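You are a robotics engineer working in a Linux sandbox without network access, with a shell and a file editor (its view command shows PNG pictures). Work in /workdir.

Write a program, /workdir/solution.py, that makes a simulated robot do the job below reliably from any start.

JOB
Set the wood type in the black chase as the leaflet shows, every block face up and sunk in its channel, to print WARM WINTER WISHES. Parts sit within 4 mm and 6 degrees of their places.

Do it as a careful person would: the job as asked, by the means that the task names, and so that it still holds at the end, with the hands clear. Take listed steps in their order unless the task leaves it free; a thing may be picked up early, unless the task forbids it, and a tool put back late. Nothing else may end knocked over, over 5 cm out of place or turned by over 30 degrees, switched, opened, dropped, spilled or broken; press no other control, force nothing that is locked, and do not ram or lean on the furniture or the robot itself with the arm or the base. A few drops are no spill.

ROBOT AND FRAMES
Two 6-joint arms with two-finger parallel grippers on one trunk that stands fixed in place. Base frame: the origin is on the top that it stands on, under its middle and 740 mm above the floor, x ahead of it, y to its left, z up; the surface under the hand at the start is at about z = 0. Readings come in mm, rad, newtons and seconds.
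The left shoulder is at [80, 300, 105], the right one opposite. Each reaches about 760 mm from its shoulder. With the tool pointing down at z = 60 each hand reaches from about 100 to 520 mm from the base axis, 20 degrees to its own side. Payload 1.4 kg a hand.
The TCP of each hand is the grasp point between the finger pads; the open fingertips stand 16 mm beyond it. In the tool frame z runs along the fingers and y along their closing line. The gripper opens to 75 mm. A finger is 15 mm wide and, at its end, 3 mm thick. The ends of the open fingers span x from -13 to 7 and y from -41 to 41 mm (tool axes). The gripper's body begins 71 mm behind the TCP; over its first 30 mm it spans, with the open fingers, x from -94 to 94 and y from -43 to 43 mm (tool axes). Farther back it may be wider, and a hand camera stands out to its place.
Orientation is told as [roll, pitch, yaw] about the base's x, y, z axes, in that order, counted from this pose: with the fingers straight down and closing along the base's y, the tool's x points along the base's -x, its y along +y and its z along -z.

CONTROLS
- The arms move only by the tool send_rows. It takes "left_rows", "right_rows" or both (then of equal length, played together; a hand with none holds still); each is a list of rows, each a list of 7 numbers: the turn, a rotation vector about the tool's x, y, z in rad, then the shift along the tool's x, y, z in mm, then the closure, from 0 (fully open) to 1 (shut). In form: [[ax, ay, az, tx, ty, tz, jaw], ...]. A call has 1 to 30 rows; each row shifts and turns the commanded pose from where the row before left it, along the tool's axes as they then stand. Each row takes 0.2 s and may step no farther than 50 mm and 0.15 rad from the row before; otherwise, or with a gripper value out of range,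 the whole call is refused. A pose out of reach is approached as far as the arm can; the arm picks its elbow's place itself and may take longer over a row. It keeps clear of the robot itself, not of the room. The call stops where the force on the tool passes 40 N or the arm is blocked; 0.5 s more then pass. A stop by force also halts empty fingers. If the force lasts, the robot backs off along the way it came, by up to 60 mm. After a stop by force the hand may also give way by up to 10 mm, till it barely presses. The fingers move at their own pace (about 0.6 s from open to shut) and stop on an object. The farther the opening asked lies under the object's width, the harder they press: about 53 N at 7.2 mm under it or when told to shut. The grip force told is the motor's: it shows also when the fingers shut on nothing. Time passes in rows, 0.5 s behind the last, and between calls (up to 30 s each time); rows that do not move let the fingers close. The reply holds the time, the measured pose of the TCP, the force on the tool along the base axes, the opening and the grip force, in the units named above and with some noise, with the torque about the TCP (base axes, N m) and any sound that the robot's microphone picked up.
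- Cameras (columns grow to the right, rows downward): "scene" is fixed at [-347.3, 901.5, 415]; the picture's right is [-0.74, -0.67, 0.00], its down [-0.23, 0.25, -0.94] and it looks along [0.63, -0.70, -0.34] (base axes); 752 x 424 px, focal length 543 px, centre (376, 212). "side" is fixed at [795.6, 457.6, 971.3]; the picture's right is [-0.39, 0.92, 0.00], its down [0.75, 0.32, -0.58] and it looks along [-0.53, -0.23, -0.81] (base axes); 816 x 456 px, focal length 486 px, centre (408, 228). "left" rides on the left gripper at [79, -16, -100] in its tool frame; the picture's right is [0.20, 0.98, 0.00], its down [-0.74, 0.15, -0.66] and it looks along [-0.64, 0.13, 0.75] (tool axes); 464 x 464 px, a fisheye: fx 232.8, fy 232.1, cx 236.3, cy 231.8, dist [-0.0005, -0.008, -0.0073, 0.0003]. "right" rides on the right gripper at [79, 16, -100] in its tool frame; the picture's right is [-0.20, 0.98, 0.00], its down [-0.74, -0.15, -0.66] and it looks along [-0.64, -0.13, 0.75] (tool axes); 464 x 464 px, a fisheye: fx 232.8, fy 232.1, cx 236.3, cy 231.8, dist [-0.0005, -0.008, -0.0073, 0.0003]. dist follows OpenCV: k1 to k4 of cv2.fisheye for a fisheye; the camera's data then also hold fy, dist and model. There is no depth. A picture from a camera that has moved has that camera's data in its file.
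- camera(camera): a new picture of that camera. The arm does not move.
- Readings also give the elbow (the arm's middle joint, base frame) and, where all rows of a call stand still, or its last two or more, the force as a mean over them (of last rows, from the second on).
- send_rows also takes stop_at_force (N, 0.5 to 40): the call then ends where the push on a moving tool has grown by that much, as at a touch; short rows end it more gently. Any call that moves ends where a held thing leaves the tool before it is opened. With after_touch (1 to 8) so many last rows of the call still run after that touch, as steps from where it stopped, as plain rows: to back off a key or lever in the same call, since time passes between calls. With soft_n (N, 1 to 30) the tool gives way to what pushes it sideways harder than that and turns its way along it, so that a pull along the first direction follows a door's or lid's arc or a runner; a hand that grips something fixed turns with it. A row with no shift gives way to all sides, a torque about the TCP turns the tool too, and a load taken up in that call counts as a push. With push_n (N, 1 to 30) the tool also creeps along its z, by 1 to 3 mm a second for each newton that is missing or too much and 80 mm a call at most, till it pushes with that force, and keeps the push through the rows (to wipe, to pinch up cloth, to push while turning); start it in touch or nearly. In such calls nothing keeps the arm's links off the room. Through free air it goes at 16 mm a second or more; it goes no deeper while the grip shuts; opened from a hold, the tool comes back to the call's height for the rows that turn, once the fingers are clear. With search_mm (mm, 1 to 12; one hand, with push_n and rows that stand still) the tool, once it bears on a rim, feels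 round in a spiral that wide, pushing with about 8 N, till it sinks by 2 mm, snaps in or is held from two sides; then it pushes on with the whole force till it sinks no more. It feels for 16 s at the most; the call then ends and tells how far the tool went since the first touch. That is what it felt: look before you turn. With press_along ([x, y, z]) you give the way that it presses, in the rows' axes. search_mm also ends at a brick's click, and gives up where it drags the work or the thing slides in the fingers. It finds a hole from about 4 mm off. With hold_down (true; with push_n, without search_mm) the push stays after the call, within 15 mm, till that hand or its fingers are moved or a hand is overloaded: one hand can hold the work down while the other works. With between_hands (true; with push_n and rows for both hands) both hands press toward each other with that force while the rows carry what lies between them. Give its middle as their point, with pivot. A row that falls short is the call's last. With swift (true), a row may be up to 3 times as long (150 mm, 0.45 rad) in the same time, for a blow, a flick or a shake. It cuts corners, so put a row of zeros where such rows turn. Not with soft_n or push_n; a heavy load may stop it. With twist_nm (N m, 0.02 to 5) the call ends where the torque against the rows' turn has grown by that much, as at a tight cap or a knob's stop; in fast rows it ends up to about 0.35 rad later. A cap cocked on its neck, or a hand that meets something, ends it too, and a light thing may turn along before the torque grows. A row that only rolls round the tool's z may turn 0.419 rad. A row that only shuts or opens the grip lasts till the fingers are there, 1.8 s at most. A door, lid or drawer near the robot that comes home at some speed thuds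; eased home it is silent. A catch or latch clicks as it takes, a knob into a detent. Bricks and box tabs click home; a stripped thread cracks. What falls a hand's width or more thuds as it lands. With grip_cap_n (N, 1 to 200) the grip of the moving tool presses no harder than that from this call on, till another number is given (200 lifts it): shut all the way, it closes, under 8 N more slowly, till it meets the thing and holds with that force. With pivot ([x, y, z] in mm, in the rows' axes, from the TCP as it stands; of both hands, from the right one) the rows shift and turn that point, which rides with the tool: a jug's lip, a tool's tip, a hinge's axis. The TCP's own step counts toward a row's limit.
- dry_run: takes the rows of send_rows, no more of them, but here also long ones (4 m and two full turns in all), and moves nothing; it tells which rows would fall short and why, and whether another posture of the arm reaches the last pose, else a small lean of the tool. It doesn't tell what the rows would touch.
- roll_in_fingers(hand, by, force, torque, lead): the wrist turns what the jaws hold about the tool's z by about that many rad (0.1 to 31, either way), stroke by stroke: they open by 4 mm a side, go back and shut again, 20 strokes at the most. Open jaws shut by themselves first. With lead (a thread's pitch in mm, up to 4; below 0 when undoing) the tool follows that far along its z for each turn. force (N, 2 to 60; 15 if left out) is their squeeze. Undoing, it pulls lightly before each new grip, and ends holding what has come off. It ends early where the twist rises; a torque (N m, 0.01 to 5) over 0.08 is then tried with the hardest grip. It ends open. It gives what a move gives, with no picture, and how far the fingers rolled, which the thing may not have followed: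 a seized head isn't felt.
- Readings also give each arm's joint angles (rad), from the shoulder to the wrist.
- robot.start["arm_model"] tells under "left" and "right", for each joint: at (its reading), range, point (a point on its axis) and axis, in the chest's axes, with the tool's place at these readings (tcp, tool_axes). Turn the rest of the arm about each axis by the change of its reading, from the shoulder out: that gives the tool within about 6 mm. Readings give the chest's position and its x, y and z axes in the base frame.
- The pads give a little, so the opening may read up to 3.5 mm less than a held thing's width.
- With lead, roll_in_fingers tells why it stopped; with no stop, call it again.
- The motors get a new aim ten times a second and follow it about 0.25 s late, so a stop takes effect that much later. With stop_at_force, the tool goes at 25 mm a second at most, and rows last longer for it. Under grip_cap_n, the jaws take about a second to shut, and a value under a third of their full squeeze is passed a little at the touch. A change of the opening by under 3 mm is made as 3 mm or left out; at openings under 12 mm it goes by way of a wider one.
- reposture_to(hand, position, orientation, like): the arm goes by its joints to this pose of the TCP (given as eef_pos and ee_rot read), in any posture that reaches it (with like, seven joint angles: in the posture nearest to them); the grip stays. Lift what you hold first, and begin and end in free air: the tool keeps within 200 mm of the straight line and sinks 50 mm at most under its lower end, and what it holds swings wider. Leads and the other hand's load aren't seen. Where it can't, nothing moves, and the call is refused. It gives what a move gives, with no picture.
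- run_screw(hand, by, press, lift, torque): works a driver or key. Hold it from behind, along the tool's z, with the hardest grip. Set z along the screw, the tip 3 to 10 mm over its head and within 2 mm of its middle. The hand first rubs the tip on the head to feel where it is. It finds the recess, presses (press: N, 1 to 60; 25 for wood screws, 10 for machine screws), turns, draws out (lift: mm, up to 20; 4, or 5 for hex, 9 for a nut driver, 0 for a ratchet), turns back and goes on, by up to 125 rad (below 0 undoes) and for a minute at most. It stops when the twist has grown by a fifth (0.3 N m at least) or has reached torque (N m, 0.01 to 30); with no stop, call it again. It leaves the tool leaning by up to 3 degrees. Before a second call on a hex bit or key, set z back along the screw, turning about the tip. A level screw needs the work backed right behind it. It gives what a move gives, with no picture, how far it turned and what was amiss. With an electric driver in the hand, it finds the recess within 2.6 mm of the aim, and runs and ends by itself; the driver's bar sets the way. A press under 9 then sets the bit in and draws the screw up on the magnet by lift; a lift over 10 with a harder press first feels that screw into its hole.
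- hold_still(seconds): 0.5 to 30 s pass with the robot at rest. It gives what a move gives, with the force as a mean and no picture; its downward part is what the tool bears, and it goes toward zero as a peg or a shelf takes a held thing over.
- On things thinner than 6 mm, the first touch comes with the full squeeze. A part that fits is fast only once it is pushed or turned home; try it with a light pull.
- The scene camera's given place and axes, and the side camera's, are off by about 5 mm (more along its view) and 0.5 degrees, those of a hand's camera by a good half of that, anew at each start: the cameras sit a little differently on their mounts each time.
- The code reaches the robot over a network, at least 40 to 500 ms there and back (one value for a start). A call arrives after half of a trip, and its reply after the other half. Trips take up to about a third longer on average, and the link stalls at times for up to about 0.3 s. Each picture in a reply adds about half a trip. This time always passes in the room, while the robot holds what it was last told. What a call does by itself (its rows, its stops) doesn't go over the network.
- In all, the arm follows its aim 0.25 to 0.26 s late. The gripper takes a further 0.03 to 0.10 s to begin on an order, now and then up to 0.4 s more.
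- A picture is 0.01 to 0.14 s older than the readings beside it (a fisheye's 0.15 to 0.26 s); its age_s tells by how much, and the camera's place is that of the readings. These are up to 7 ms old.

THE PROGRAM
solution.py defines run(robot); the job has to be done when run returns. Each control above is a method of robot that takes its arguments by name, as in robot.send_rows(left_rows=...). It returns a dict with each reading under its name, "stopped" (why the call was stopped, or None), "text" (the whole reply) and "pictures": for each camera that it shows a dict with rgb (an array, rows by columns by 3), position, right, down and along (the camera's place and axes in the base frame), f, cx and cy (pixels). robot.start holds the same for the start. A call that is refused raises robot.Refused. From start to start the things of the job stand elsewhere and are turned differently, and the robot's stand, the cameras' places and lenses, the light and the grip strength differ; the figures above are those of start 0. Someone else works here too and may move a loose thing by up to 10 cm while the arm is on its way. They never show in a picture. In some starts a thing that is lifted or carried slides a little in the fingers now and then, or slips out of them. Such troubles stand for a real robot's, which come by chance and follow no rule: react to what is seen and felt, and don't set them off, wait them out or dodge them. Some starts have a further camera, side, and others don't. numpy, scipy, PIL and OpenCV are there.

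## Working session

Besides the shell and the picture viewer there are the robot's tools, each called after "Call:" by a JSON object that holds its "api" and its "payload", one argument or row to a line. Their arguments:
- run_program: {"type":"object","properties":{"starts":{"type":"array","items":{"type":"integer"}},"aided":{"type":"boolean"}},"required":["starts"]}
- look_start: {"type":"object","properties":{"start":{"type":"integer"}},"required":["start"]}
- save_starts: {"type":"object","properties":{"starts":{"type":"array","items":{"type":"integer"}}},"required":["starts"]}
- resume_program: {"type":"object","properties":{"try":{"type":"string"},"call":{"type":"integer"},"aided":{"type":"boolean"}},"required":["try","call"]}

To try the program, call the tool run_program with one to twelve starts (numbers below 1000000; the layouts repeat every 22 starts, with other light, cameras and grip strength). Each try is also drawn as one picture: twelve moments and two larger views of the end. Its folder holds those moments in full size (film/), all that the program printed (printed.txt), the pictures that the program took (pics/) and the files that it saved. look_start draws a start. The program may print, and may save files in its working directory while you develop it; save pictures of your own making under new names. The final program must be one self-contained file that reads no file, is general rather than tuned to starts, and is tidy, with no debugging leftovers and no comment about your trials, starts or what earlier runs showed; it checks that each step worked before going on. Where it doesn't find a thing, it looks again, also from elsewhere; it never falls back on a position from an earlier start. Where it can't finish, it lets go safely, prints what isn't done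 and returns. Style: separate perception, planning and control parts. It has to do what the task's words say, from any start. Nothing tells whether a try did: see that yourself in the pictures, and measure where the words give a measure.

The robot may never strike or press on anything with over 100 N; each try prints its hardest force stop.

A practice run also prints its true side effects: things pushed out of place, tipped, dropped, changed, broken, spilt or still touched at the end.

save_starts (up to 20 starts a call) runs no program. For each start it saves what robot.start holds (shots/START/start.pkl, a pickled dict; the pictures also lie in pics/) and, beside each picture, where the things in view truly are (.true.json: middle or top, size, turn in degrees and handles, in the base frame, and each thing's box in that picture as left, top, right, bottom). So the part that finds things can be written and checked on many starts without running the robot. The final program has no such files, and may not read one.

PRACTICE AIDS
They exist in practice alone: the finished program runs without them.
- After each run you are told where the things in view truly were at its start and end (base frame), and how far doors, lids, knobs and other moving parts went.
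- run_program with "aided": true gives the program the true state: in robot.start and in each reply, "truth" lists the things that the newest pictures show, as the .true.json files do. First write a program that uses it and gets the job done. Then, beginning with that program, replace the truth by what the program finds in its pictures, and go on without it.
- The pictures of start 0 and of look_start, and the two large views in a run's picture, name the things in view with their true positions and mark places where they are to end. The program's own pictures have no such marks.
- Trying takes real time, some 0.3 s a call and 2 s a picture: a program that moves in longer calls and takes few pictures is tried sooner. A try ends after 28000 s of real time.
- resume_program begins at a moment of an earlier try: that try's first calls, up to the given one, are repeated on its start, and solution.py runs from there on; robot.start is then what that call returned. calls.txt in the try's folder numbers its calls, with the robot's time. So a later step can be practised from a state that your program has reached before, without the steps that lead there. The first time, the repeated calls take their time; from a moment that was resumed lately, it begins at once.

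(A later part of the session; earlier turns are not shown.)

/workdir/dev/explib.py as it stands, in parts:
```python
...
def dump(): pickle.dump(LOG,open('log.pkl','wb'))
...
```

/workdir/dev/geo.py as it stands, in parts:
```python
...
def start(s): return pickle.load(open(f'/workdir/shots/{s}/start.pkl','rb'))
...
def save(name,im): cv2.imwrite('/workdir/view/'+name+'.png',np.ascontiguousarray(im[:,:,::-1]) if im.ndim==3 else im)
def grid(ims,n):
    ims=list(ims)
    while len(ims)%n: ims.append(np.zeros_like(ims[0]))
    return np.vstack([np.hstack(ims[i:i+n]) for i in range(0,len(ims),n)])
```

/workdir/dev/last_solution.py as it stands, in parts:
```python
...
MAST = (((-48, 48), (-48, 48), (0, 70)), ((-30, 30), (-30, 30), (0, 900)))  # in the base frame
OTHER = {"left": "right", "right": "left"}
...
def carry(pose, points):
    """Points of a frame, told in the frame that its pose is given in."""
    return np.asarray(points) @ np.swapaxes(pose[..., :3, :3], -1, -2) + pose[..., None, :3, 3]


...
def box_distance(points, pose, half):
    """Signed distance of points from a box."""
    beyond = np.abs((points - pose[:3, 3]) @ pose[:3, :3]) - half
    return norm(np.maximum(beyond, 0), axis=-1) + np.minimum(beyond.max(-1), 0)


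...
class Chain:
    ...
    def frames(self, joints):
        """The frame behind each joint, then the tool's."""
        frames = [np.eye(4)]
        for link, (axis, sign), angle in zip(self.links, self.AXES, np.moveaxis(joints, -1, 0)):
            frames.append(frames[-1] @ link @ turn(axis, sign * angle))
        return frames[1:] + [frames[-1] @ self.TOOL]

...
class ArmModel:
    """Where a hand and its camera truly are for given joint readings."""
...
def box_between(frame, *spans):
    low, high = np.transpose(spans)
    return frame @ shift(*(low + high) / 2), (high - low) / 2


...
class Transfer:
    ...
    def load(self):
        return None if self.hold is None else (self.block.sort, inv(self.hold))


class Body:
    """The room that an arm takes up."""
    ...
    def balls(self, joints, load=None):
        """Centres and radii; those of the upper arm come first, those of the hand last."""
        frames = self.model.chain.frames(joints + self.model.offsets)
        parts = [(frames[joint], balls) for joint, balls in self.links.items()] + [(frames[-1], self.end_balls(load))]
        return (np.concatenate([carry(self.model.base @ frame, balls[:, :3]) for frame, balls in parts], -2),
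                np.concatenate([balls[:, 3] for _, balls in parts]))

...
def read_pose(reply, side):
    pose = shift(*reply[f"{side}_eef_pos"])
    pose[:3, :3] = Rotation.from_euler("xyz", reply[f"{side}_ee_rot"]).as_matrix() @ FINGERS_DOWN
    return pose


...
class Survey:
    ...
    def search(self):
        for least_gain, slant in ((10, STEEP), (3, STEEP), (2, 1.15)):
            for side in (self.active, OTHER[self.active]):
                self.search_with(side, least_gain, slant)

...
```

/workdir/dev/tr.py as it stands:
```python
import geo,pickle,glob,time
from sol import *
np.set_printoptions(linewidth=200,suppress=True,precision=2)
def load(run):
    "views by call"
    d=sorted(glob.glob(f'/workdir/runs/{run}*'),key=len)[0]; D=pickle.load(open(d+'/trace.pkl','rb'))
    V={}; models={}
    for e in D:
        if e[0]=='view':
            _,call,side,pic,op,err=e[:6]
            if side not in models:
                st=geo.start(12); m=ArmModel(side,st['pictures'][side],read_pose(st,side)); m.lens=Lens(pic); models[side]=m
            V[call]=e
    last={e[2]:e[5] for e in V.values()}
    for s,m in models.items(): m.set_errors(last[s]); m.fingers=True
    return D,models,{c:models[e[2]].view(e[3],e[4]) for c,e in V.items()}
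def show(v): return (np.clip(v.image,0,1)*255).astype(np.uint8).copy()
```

Call:
{"api": "run_program", "payload": {
  "starts": [22],
  "aided": true
}}

```text
start 22: the program ran to its end; ended at 175 s after 700 calls; force stops 0; side effects: none; picture: runs/013_start22/film.png
truly, at the start (base frame, mm): diamond border block middle [473.0, 450.0, 12.0], turned 95.0 degrees; diamond border block middle [554.0, -57.0, 12.0], turned -165.0 degrees; star block middle [79.0, 70.0, 12.0], turned 171.0 degrees; letter w block middle [216.0, -87.0, 12.0], turned 107.0 degrees; letter a block middle [159.0, -198.0, 12.0], turned 152.0 degrees; letter r block middle [353.0, 381.0, 12.0], turned -140.0 degrees; letter m block middle [155.0, 391.0, 12.0], turned 106.0 degrees; star block middle [301.0, 32.0, 12.0], turned 167.0 degrees; letter w block middle [437.0, 632.0, 12.0], turned 71.0 degrees; letter i block middle [156.0, 11.0, 12.0], turned 41.0 degrees; letter n block middle [404.0, -95.0, 12.0], turned -114.0 degrees; letter t block middle [134.0, -107.0, 12.0], turned 67.0 degrees; letter e block middle [262.0, 366.0, 12.0], turned -81.0 degrees; letter r block middle [299.0, 481.0, 12.0], turned 14.0 degrees; letter w block middle [188.0, 458.0, 12.0], turned 35.0 degrees; letter i block middle [269.0, 635.0, 12.0], turned 7.0 degrees
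truly, at the end (base frame, mm): diamond border block middle [473.0, 450.0, 12.0], turned 95.0 degrees; diamond border block middle [554.0, -57.0, 12.0], turned -165.0 degrees; star block middle [79.0, 70.0, 12.0], turned 171.0 degrees; letter w block middle [216.0, -87.0, 12.0], turned 107.0 degrees; letter a block middle [159.0, -198.0, 12.0], turned 152.0 degrees; letter r block middle [353.0, 381.0, 12.0], turned -140.0 degrees; letter m block middle [155.0, 391.0, 12.0], turned 106.0 degrees; star block middle [301.0, 32.0, 12.0], turned 167.0 degrees; letter w block middle [437.0, 632.0, 12.0], turned 71.0 degrees; letter i block middle [156.0, 11.0, 12.0], turned 41.0 degrees; letter n block middle [404.0, -95.0, 12.0], turned -114.0 degrees; letter t block middle [134.0, -107.0, 12.0], turned 67.0 degrees; letter e block middle [262.0, 366.0, 12.0], turned -81.0 degrees; letter r block middle [299.0, 481.0, 12.0], turned 14.0 degrees; letter w block middle [188.0, 458.0, 12.0], turned 35.0 degrees; letter i block middle [269.0, 635.0, 12.0], turned 7.0 degrees
4, 25, 26, 27, 28, 29, 30 (row 23: the arm would meet the robot's body; short by 12.0 mm and 0.07 rad; no clear posture reaches the last pose from here; it does with the tool turned by [0.279, 0.401, 0.175] rad about the base axes)", 'truth': [{'name': 'diamond border block', 'centre': [473.0, 450.0, 12.0], 'size': [190.0, 17.0, 23.0], 'yaw': 95.0, 'tilt': 0, 'foot_top_z': [0.0, 23.0]}, {'name': 'diamond border block', 'centre': [554.0, -57.0, 12.0], 'size': [190.0, 17.0, 23.0], 'yaw': -165.0, 'tilt': 0, 'foot_top_z': [0.0, 23.0]}, {'name': 'star block', 'centre': [79.0, 70.0, 12.0], 'size': [22.0, 34.0, 23.0], 'yaw': 171.0, 'tilt': 0, 'foot_top_z': [0.0, 23.0]}, {'name': 'letter w block', 'centre': [216.0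, -87.0, 12.0], 'size': [44.0, 34.0, 23.0], 'yaw': 107.0, 'tilt': 0, 'foot_top_z': [0.0, 23.0]}, {'name': 'letter a block', 'centre': [159.0, -198.0, 12.0], 'size': [30.0, 34.0, 23.0], 'yaw': 152.0, 'tilt': 0, 'foot_top_z': [0.0, 23.0]}, {'name': 'letter r block', 'centre': [353.0, 381.0, 12.0], 'size': [29.0, 34.0, 23.0], 'yaw': -140.0, 'tilt': 0, 'foot_top_z': [0.0, 23.0]}, {'name': 'letter m block', 'centre': [155.0, 391.0, 12.0], 'size': [41.0, 34.0, 23.0], 'yaw': 106.0, 'tilt': 0, 'foot_top_z': [0.0, 23.0]}, {'name': 'star block', 'centre': [301.0, 32.0, 12.0], 'size': [22.0, 34.0, 23.0], 'yaw': 167.0, 'tilt': 0, 'foot_top_z': [0.0, 23.0]}, {'name': 'letter w block', 'centre': [437.0, 632.0, 12.0], 'size': [44.0, 34.0, 23.0], 'yaw': 71.0, 'tilt': 0, 'foot_top_z': [0.0, 23.0]}, {'name': 'letter i block', 'centre': [156.0, 11.0, 12.0], 'size': [16.0, 34.0, 23.0], 'yaw': 41.0, 'tilt': 0, 'foot_top_z': [0.0, 23.0]}, {'name': 'letter n block', 'centre': [404.0, -95.0, 12.0], 'size': [34.0, 34.0, 23.0], 'yaw': -114.0, 'tilt': 0, 'foot_top_z': [0.0, 23.0]}, {'name': 'letter t block', 'centre': [134.0, -107.0, 12.0], 'size': [29.0, 34.0, 23.0], 'yaw': 67.0, 'tilt': 0, 'foot_top_z': [0.0, 23.0]}, {'name': 'letter e block', 'centre': [262.0, 366.0, 12.0], 'size': [26.0, 34.0, 23.0], 'yaw': -81.0, 'tilt': 0, 'foot_top_z': [0.0, 23.0]}, {'name': 'letter r block', 'centre': [299.0, 481.0, 12.0], 'size': [29.0, 34.0, 23.0], 'yaw': 14.0, 'tilt': 0, 'foot_top_z': [0.0, 23.0]}, {'name': 'letter w block', 'centre': [188.0, 458.0, 12.0], 'size': [44.0, 34.0, 23.0], 'yaw': 35.0, 'tilt': 0, 'foot_top_z': [0.0, 23.0]}, {'name': 'letter i block', 'centre': [269.0, 635.0, 12.0], 'size': [16.0, 34.0, 23.0], 'yaw': 7.0, 'tilt': 0, 'foot_top_z': [0.0, 23.0]}], 'pictures': {}}
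```

```bash
cd /workdir/dev; cp last_solution.py ../solution.py; cat > s1.py <<'E'
from tr import *
import re
J,out=pickle.load(open('/workdir/runs/013_start22/dry.pkl','rb'))
c=Counter()
for s,p,j,t in out:
    k=re.sub(r'[-\d.]+(, [-\d.]+)*','#',t); c[k[:260]]+=1
for k,n in c.most_common(14): print(n,k)
for s,p,j,t in out[:8]: print(t[:300])
E
python3 s1.py
```

```text
492 every row is in reach
47 right hand would fall short: row # (row #: the arm would meet the robot's body; short by # mm and # rad; no clear posture reaches the last pose from here; it does with the tool turned by [#] rad about the base axes)
45 left hand would fall short: row # (row #: the arm would meet the robot's body; short by # mm and # rad; no clear posture reaches the last pose from here; it does with the tool turned by [#] rad about the base axes)
40 left hand would fall short: row # (row #: the arm would meet the robot's body; short by # mm and # rad; no clear posture reaches the last pose from here)
40 right hand would fall short: row # (row #: the arm would meet the robot's body; short by # mm and # rad; no clear posture reaches the last pose from here)
10 left hand would fall short: row # (row #: the arm would meet the other arm; short by # mm and # rad; no clear posture reaches the last pose from here; it does with the tool turned by [#] rad about the base axes)
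8 right hand would fall short: row # (row #: the arm would meet the other arm; short by # mm and # rad; no clear posture reaches the last pose from here)
7 left hand would fall short: row # (row #: the arm would meet the other arm; short by # mm and # rad; no clear posture reaches the last pose from here)
5 left hand would fall short: row # (row #: the arm would meet the robot's body; short by # mm and # rad; another posture of the arm reaches the last pose)
4 right hand would fall short: row # (row #: the arm would meet the other arm; short by # mm and # rad; no clear posture reaches the last pose from here; it does with the tool turned by [#] rad about the base axes)
1 right hand would fall short: row # (row #: the arm would meet the robot's body; short by # mm and # rad; another posture of the arm reaches the last pose)
1 right hand would fall short: row # (row #: the arm would meet the other arm; short by # mm and # rad; another posture of the arm reaches the last pose)
left hand would fall short: row 23, 24, 25, 26, 27, 28, 29, 30 (row 23: the arm would meet the robot's body; short by 12.0 mm and 0.07 rad; no clear posture reaches the last pose from here; it does with the tool turned by [0.279, 0.401, 0.175] rad about the base axes)
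every row is in reach
left hand would fall short: row 26, 27 (row 26: the arm would meet the robot's body; short by 3.0 mm and 0.0 rad; no clear posture reaches the last pose from here)
every row is in reach
every row is in reach
every row is in reach
every row is in reach
every row is in reach
```

```bash
cd /workdir/dev; cat > s2.py <<'E'
from tr import *
import re
J,out=pickle.load(open('/workdir/runs/013_start22/dry.pkl','rb'))
st=geo.start(0); Ms={s:ArmModel(s,st['pictures'][s],read_pose(st,s)) for s in OTHER}; B={s:Body(m) for s,m in Ms.items()}
mast=[box_between(np.eye(4),*sp) for sp in MAST]
def parts(s,q):
    b=B[s]; c,r=b.balls(q); up=len(b.links[1]); h=sum(map(len,b.links.values())); o=B[OTHER[s]]; oc,orr=o.balls(J[OTHER[s]])
    G={'mast':np.min([box_distance(c,*x)-r for x in mast],0),
       'own':np.where(np.arange(len(r))>=h-3,(norm(c[:,None]-b.foot[:,:3],axis=-1)-r[:,None]-b.foot[:,3]).min(1),999),
       'upper':np.where(np.arange(len(r))>=h,(norm(c[:,None]-c[:up],axis=-1)-r[:,None]-r[:up]).min(1),999),
       'ofoot':(norm(c[:,None]-o.foot[:,:3],axis=-1)-r[:,None]-o.foot[:,3]).min(1),
       'other':(norm(c[:,None]-oc,axis=-1)-r[:,None]-orr).min(1)}
    k=min(G,key=lambda k:G[k].min()); return k,G[k].argmin(),G[k].min()
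if __name__=='__main__':
  bad={};good={}
  for s,p,j,t in out:
    m=re.search(r'\(row (\d+): the arm would meet the (\w+)',t)
    if m:
        k=int(m[1]); a=parts(s,p[k-1]); b=parts(s,p[k]); bad.setdefault((m[2],b[0]),[]).append((round(b[2]),round(a[2]),int(b[1])))
    else:
        a=min((parts(s,q) for q in p[8:]),key=lambda x:x[2]); good.setdefault(a[0],[]).append((round(a[2]),int(a[1])))
  for k,v in bad.items(): print(k,len(v),' '.join(f'{a}:{c}' for a,b,c in sorted(v)))
  for k,v in good.items(): print('ok',k,len(v),' '.join(f'{a}:{c}' for a,c in sorted(v)[:40]))
E
python3 s2.py
```

```text
('robot', 'mast') 96 -54:10 -53:23 -49:23 -48:8 -47:23 -47:23 -44:13 -43:7 -43:10 -41:23 -40:11 -40:23 -40:11 -39:7 -39:11 -37:14 -36:7 -36:16 -35:23 -34:16 -33:23 -33:14 -32:10 -31:23 -29:9 -28:10 -28:23 -28:23 -28:9 -28:14 -27:23 -27:23 -27:14 -27:11 -27:20 -27:14 -26:10 -26:8 -25:16 -25:20 -25:16 -25:8 -24:10 -24:23 -24:14 -23:23 -23:11 -23:15 -23:16 -23:8 -23:8 -23:9 -22:14 -22:14 -22:14 -21:14 -21:14 -20:23 -20:7 -20:20 -20:14 -20:14 -20:11 -19:16 -19:11 -19:14 -18:30 -18:14 -18:16 -18:16 -17:14 -16:25 -15:16 -15:7 -13:20 -12:8 -12:14 -11:20 -11:14 -10:14 -10:16 -7:31 -7:26 -6:20 -5:20 -5:14 -4:31 -3:14 -1:14 -1:14 4:8 5:6 13:6 14:6 17:6 21:7
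('robot', 'upper') 78 -21:23 -17:23 -17:23 -16:23 -15:23 -14:23 -14:23 -12:23 -11:23 -9:23 -9:23 -7:23 -7:23 -4:23 -3:23 -3:23 -3:23 -3:23 -2:23 -2:23 -2:23 -2:22 -2:17 -1:22 -1:23 -1:23 -1:23 0:23 0:23 2:28 2:28 2:17 3:32 3:28 4:22 4:32 5:27 5:19 5:16 6:27 6:32 6:28 7:32 7:29 7:32 7:19 8:28 8:28 8:22 8:22 9:23 9:29 10:33 10:32 11:16 11:16 11:33 12:28 12:32 12:22 12:28 12:16 13:28 13:28 15:17 15:22 16:28 21:22 21:22 22:23 24:23 24:14 25:17 27:20 28:17 28:22 32:28 47:32
('other', 'mast') 8 -34:7 -9:7 12:7 26:23 27:6 30:6 44:6 45:6
('robot', 'other') 2 19:20 26:20
('other', 'other') 21 7:20 7:14 11:16 14:15 17:14 19:14 21:14 22:16 23:17 27:16 28:15 28:14 29:16 34:20 34:14 36:16 37:16 38:11 38:14 39:14 46:16
('other', 'ofoot') 1 28:23
('robot', 'ofoot') 2 33:23 49:20
ok mast 258 -70:8 -69:8 -60:7 -54:8 -53:8 -51:8 -50:9 -48:7 -42:10 -40:9 -38:9 -36:8 -34:7 -34:25 -33:9 -32:23 -28:8 -28:23 -26:7 -25:9 -23:23 -22:23 -21:7 -21:9 -20:8 -17:8 -17:15 -16:7 -16:14 -16:20 -15:8 -14:9 -13:14 -13:16 -13:23 -13:23 -11:7 -11:7 -11:8 -11:8
ok upper 88 -4:23 -3:23 -1:23 1:22 2:23 3:23 5:23 8:32 12:23 13:22 14:23 17:17 18:20 18:23 19:23 20:23 20:32 21:16 21:22 22:16 23:23 24:23 25:23 25:32 26:22 27:19 27:23 28:20 28:23 29:16 30:16 31:22 31:28 31:32 32:32 33:23 34:23 35:23 36:20 37:20
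ok other 142 10:20 14:16 18:16 20:14 20:15 22:16 24:14 27:23 28:14 28:23 29:16 32:14 33:14 35:16 37:23 38:16 39:10 41:10 41:14 41:16 41:23 42:10 43:14 44:14 44:23 48:14 48:15 52:14 52:14 53:16 53:23 55:23 57:16 57:23 58:14 58:14 58:16 58:23 59:14 60:16
ok own 4 -14:23 0:23 2:23 70:26
```

```bash
cd /workdir/dev; cat > s3.py <<'E'
from s2 import *
ok=[];bd=[]
for s,p,j,t in out:
    m=re.search(r'\(row (\d+): the arm would meet the (\w+)',t)
    short=set(map(int,re.findall(r'\d+',t.split('(')[0]))) if m else set()
    for k in range(6,31):
        if not m or k<int(m[1]): ok.append((s,p[k],j))
    if m and m[2]=='robot': bd.append((s,p[int(m[1])],j))
pickle.dump((ok,bd),open('dry_sets.pkl','wb'))
ims=[]
for z in (30,80,130,180,230,300):
    im=np.zeros((500,900,3),np.uint8)
    px=lambda c:(int(450-c[1]),int(350-c[0]))
    for s in OTHER:
        C,r=B[s].balls(np.array([q for a,q,j in ok if a==s]))
        for c,rr in zip(C.reshape(-1,3),np.tile(r,len(C))):
            if abs(c[2]-z)<rr: cv2.circle(im,px(c),int(np.sqrt(rr**2-(c[2]-z)**2)),(90,90,90),-1) if rr<40 or z>250 else None
    for s,q,j in bd:
        C,r=B[s].balls(q); k,i,g=parts(s,q)
        if abs(C[i,2]-z)<25: cv2.circle(im,px(C[i]),int(r[i]),(255,80,80) if s=='left' else (80,255,80),1)
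    for c in ((0,0),(60,300),(60,-300)): cv2.drawMarker(im,px(c),(255,255,0))
    cv2.putText(im,str(z),(5,20),0,.7,(255,255,0)); ims.append(im)
geo.save('a',geo.grid(ims,2))
E
python3 s3.py
```

```text
(no output)
```

View /workdir/view/a.png

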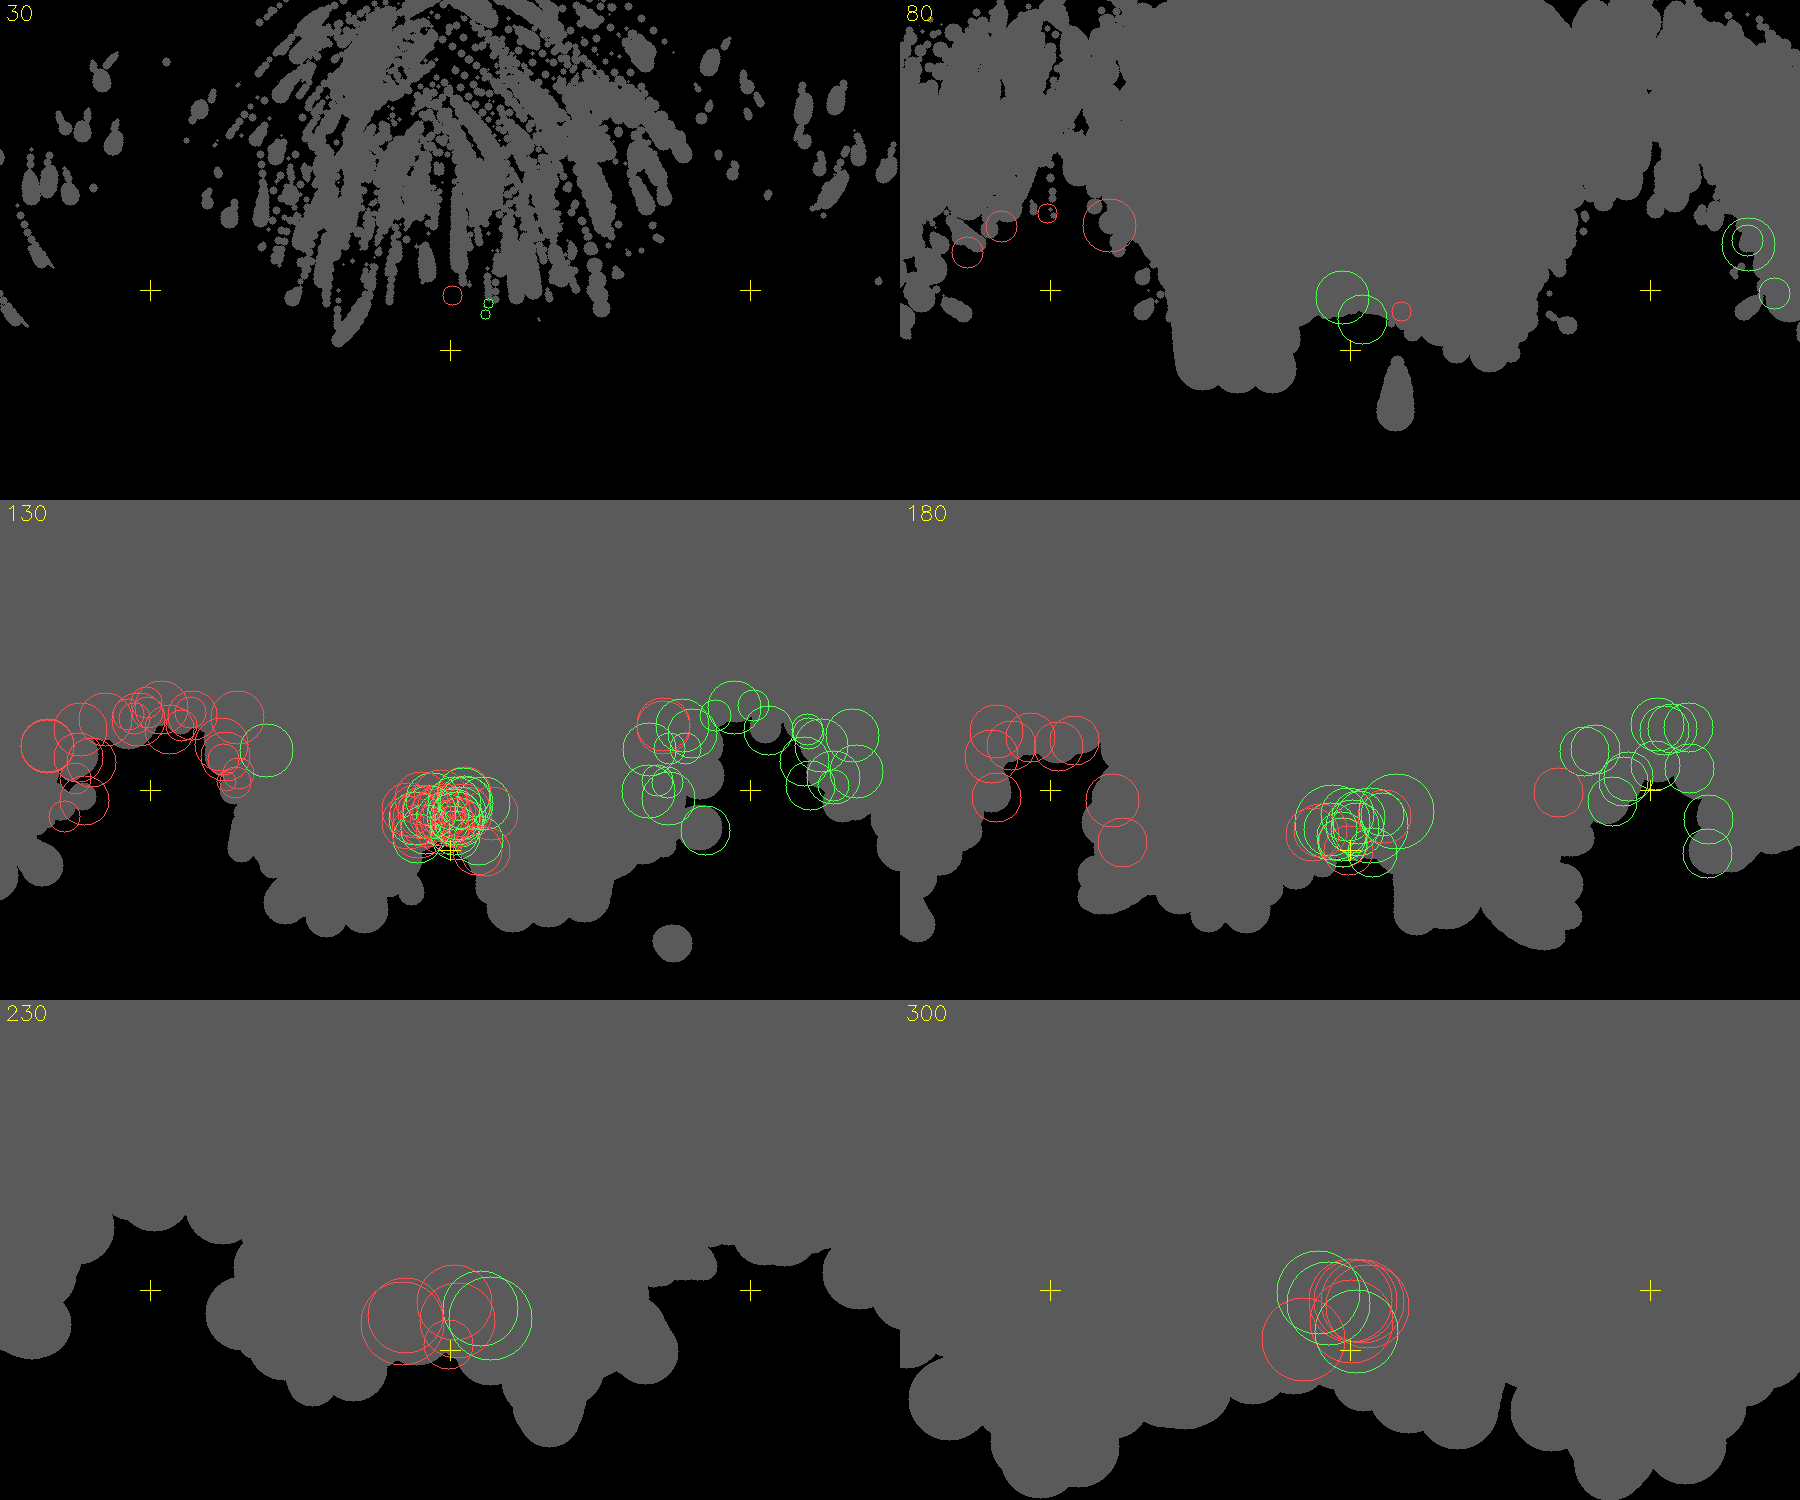

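```bash
cd /workdir/dev; cat > s4.py <<'E'
from s2 import *
from scipy.optimize import least_squares
ok,bd=pickle.load(open('dry_sets.pkl','rb'))
def prep(L):
    T=[];W=[]
    for s,q,j in L:
        f=Ms[s].chain.frames(q); m=np.diag([1,Ms[s].chain.side,1,1.])
        T.append(m@f[-1]@m); W.append([(m@f[i])[:3,3] for i in (1,2,3,4)])
    return np.array(T),np.array(W)
To,Wo=prep(ok); Tb,Wb=prep(bd)
if __name__=='__main__':
  for name,c in (('mast',(0,0)),('own',(60,300)),('other',(60,-300))):
    near=np.array([np.argmin([norm(T[:2,3]-x) for x in ((0,0),(60,300),(60,-300))]) for T in Tb])==['mast','own','other'].index(name)
    print(name,near.sum())
    res=[]
    for x in range(-100,101,10):
      for z in range(-180,21,10):
        db=norm(carry(Tb[near],[(x,0,z)])[:,0,:2]-c,axis=1); do=norm(carry(To,[(x,0,z)])[:,0,:2]-c,axis=1)
        t=np.percentile(do,0.03); res.append(((db<t).sum(),x,z,round(t)))
    print(sorted(res)[::-1][:12])
    for i in range(1,4):
        db=norm(Wb[near,i,:2]-c,axis=1); do=norm(Wo[:,i,:2]-c,axis=1); print(' joint',i,round(do.min()),(db<do.min()).sum())
E
python3 s4.py | sed 's/np.int64//g'
```

```text
mast 92
[((10), -50, -80, 64), ((10), -50, -110, 62), ((9), -40, -80, 72), ((9), -40, -90, 71), ((9), -40, -100, 68), ((9), -50, -90, 63), ((9), -50, -100, 64), ((9), -50, -120, 59), ((9), -50, -130, 57), ((9), -60, -110, 54), ((8), 80, -100, 25), ((8), 80, -110, 24)]
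 joint 1 87 0
 joint 2 35 1
 joint 3 33 2
own 76
[((13), -30, 20, 115), ((9), -40, 20, 116), ((9), -40, 10, 117), ((9), -60, -30, 118), ((9), -70, -40, 120), ((9), -70, -50, 119), ((8), -50, 20, 116), ((8), -50, 10, 117), ((8), -50, 0, 117), ((8), -60, 20, 118), ((8), -60, -10, 118), ((8), -60, -20, 118)]
 joint 1 0 0
 joint 2 42 0
 joint 3 58 0
other 10
[((1), 100, -120, 104), ((1), 100, -130, 105), ((1), 30, -180, 118), ((1), 20, -170, 120), ((1), 20, -180, 121), ((1), 10, -160, 122), ((1), 10, -170, 123), ((1), 10, -180, 124), ((1), 0, -150, 125), ((1), 0, -160, 126), ((1), 0, -170, 127), ((1), 0, -180, 128)]
 joint 1 363 0
 joint 2 125 0
 joint 3 132 0
```

```bash
cd /workdir/dev; cat > s5.py <<'E'
from s4 import *
ims=[]
for c,zs in (((0,0),(-85,-20)),((60,300),(-85,-20)),):
  for z in zs:
    im=np.zeros((800,800,3),np.uint8)
    for T,col,r in ((To,(110,110,110),2),(Tb,None,5)):
        for t in T:
            i=inv(t); p=i[:3,:3]@np.r_[c,0]+i[:3,3]; d=i[:3,2]; p=p+d*(z-p[2])/d[2]
            h=t[2,3]; up=-t[2,2]>0.975
            k=col or ((255,60,60) if h<45 else (255,255,60) if h<70 else (60,160,255))
            if up or not col: cv2.circle(im,(int(400+2*p[0]),int(400-2*p[1])),r,k,-1 if up else 1)
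    cv2.rectangle(im,(400-188,400-86),(400+188,400+86),(0,255,0)); cv2.drawMarker(im,(400+158,400+32),(255,0,255))
    cv2.putText(im,f'{c} {z}',(5,20),0,.7,(255,255,0)); ims.append(im)
geo.save('a',geo.grid(ims,2))
E
python3 s5.py
```

```text
(no output)
```

View /workdir/view/a.png

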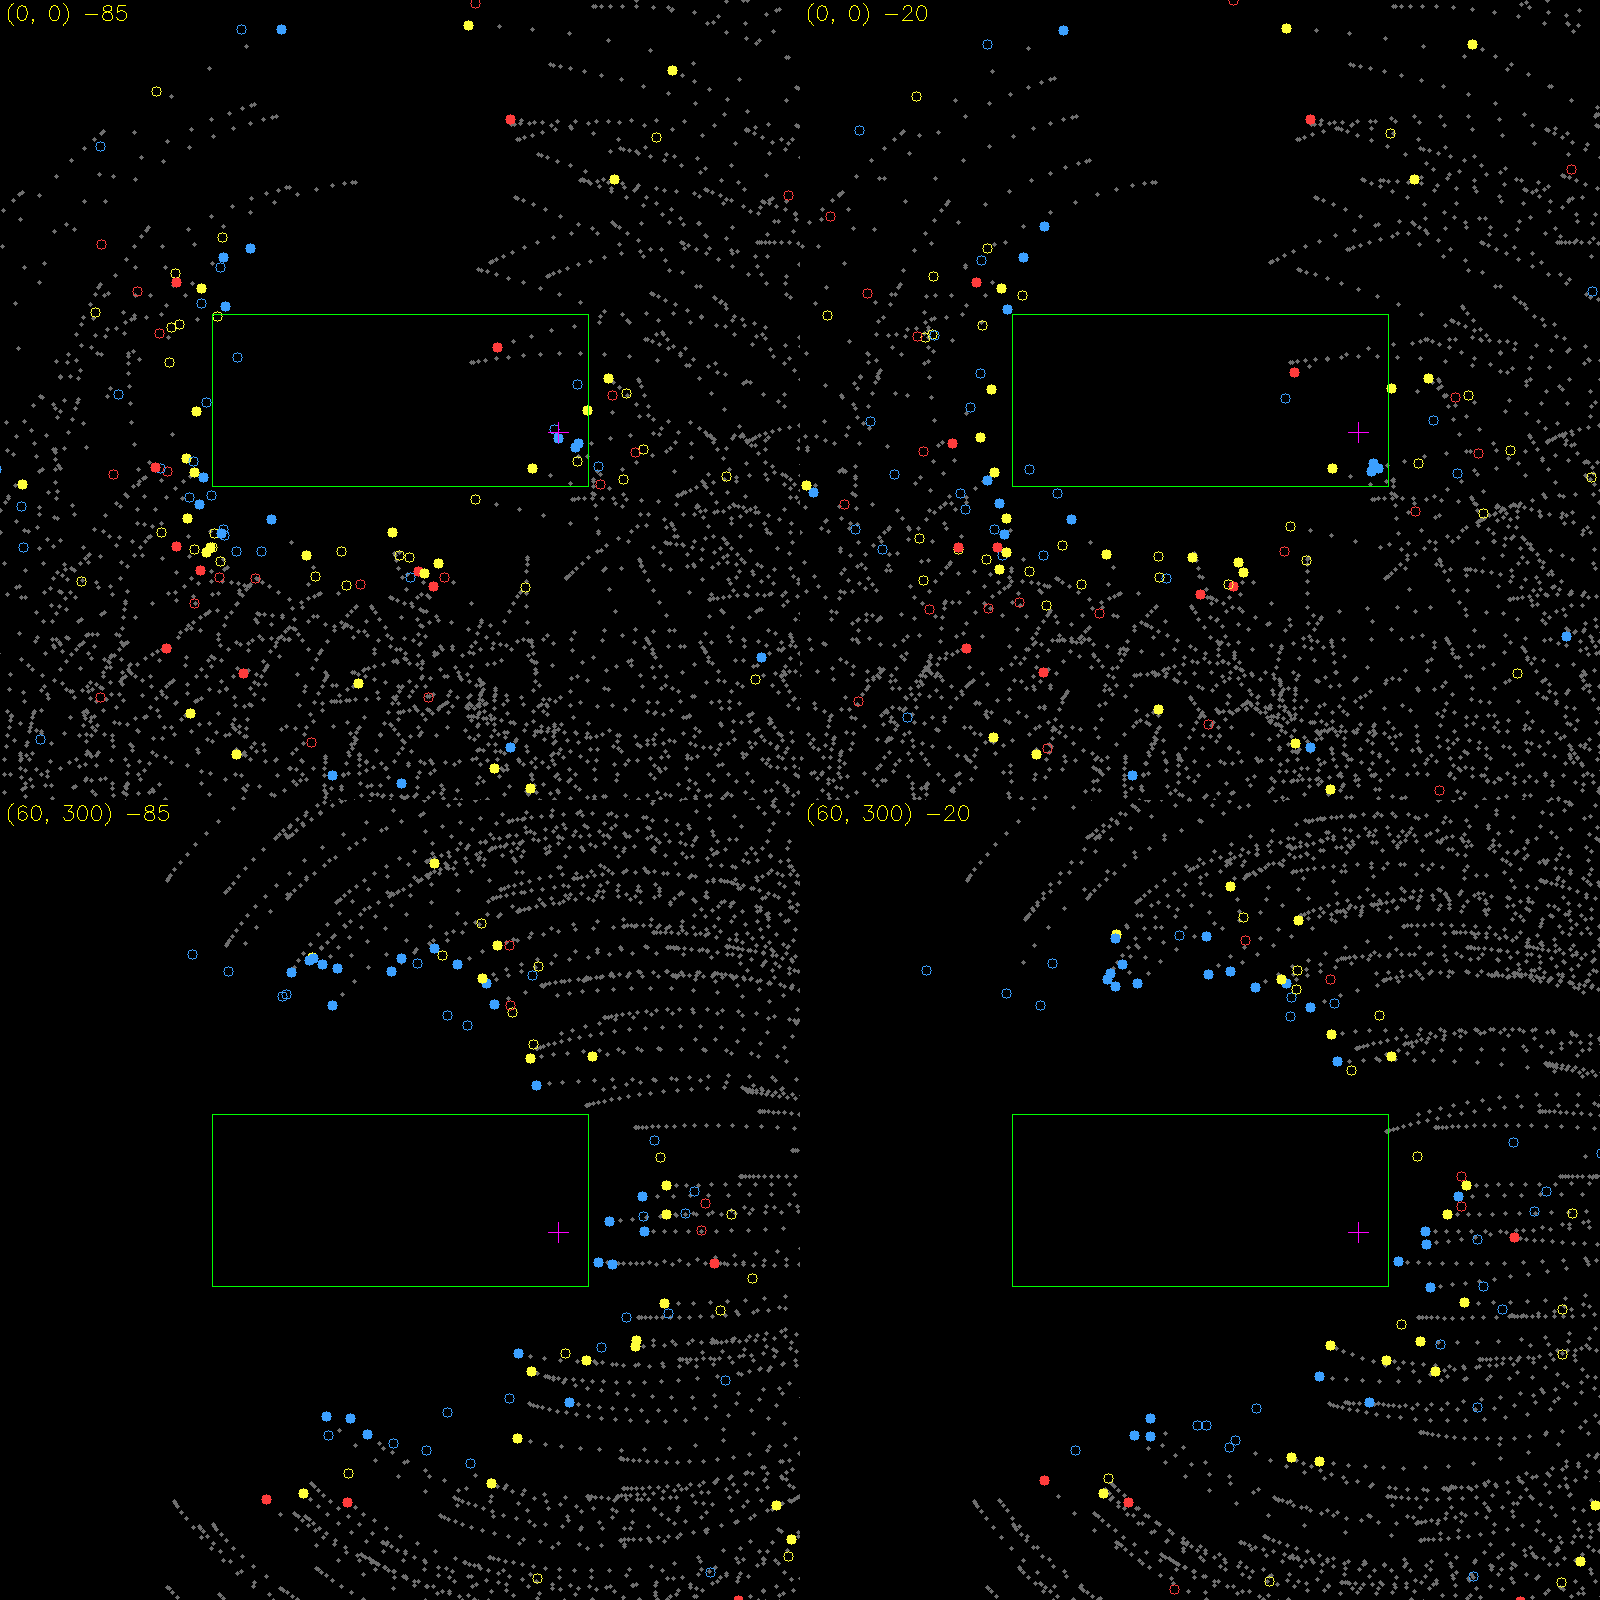

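```bash
cd /workdir/dev; cat > s6.py <<'E'
from s2 import *
from scipy.optimize import minimize
ok,bd=pickle.load(open('dry_sets.pkl','rb'))
def prep(L):
    C=[];S=[]
    for s,q,j in L:
        c,r=B[s].balls(q); C.append(c*(1,Ms[s].chain.side,1)); 
    return np.array(C)[:,6:],r[6:],np.array(C)[:,:6]
Co,r,Uo=prep(ok); Cb,_,Ub=prep(bd)
O=np.array([(0,0,z) for z in (0,50,100,150)]+[(60,300,z) for z in (0,50,100,150)]+[(60,-300,z) for z in (0,50,100,150)])
def dist(C,U):
    D=norm(C[:,:,None]-O,axis=-1); D[:,:5,4:8]=999
    return np.concatenate([D,np.where(np.arange(C.shape[1])[:,None]>=8,norm(C[:,:,None]-U[:,None,:4],axis=-1),999)],-1)
Do,Db=dist(Co,Uo),dist(Cb,Ub); keep=(Do-r[:,None]).min((1,2))<130; Do=Do[keep]; print(len(Do),len(Db))
def gaps(D,p,free):
    R=np.r_[p[:8],p[4:8],p[8:12]]; rr=r+(p[12:] if free else 0)
    return (D-rr[:,None]-R).min((1,2))
def loss(p,free):
    return (np.logaddexp(0,-gaps(Do,p,free)/3).sum()*0.5+np.logaddexp(0,(gaps(Db,p,free)+2)/3).sum())+(0.002*(p[12:]**2).sum() if free else 0)
for free in (False,True):
    p=np.r_[50,45,30,10,60,60,55,30,45,40,35,30,np.zeros(len(r) if free else 0)]
    for _ in range(2): p=minimize(loss,p,args=(free,),method='L-BFGS-B',options=dict(eps=0.3,maxiter=60)).x
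    print(p.round()); g=gaps(Db,p,free); print('bad',np.sort(g)[::-1][:25].round()); g=gaps(Do,p,free); print('ok',np.sort(g)[:200:8].round())
E
time python3 s6.py
```

```text
6165 178
[50. 51. 24. 12. 60. 64. 66. 25. 53. 31. 29. 30.]
bad [44. 37. 37. 33. 32. 32. 32. 31. 25. 25. 23. 23. 22. 21. 21. 18. 17. 17. 17. 17. 16. 16. 15. 14. 13.]
ok [-30. -18. -14. -12. -10.  -9.  -8.  -7.  -6.  -6.  -5.  -4.  -3.  -3.  -2.  -1.  -1.  -0.  -0.   0.   1.   1.   1.   2.   2.]
[ 50.  43.  25.  12.  60.  63.  72.  29.  50.  45.  35.  30.  -0.  -0.  -0.  -0.  -0.  -0.  -0.  -0.   7.   3.   6.   8.  -0.  -0.  12.  -1.  -3. -12.  -6.  -5.  -2.  -1.   4.   2.  -5.   1.   2.
   1.]
bad [34. 34. 30. 29. 22. 21. 21. 20. 20. 20. 19. 18. 17. 17. 15. 15. 14. 14. 13. 13. 12. 12. 11. 11.  9.]
ok [-23. -11.  -9.  -8.  -6.  -6.  -5.  -4.  -3.  -3.  -2.  -2.  -1.  -1.  -1.  -0.   0.   1.   1.   1.   2.   2.   2.   2.   3.]
real	1m0.248s
user	0m46.277s
sys	0m17.872s
```

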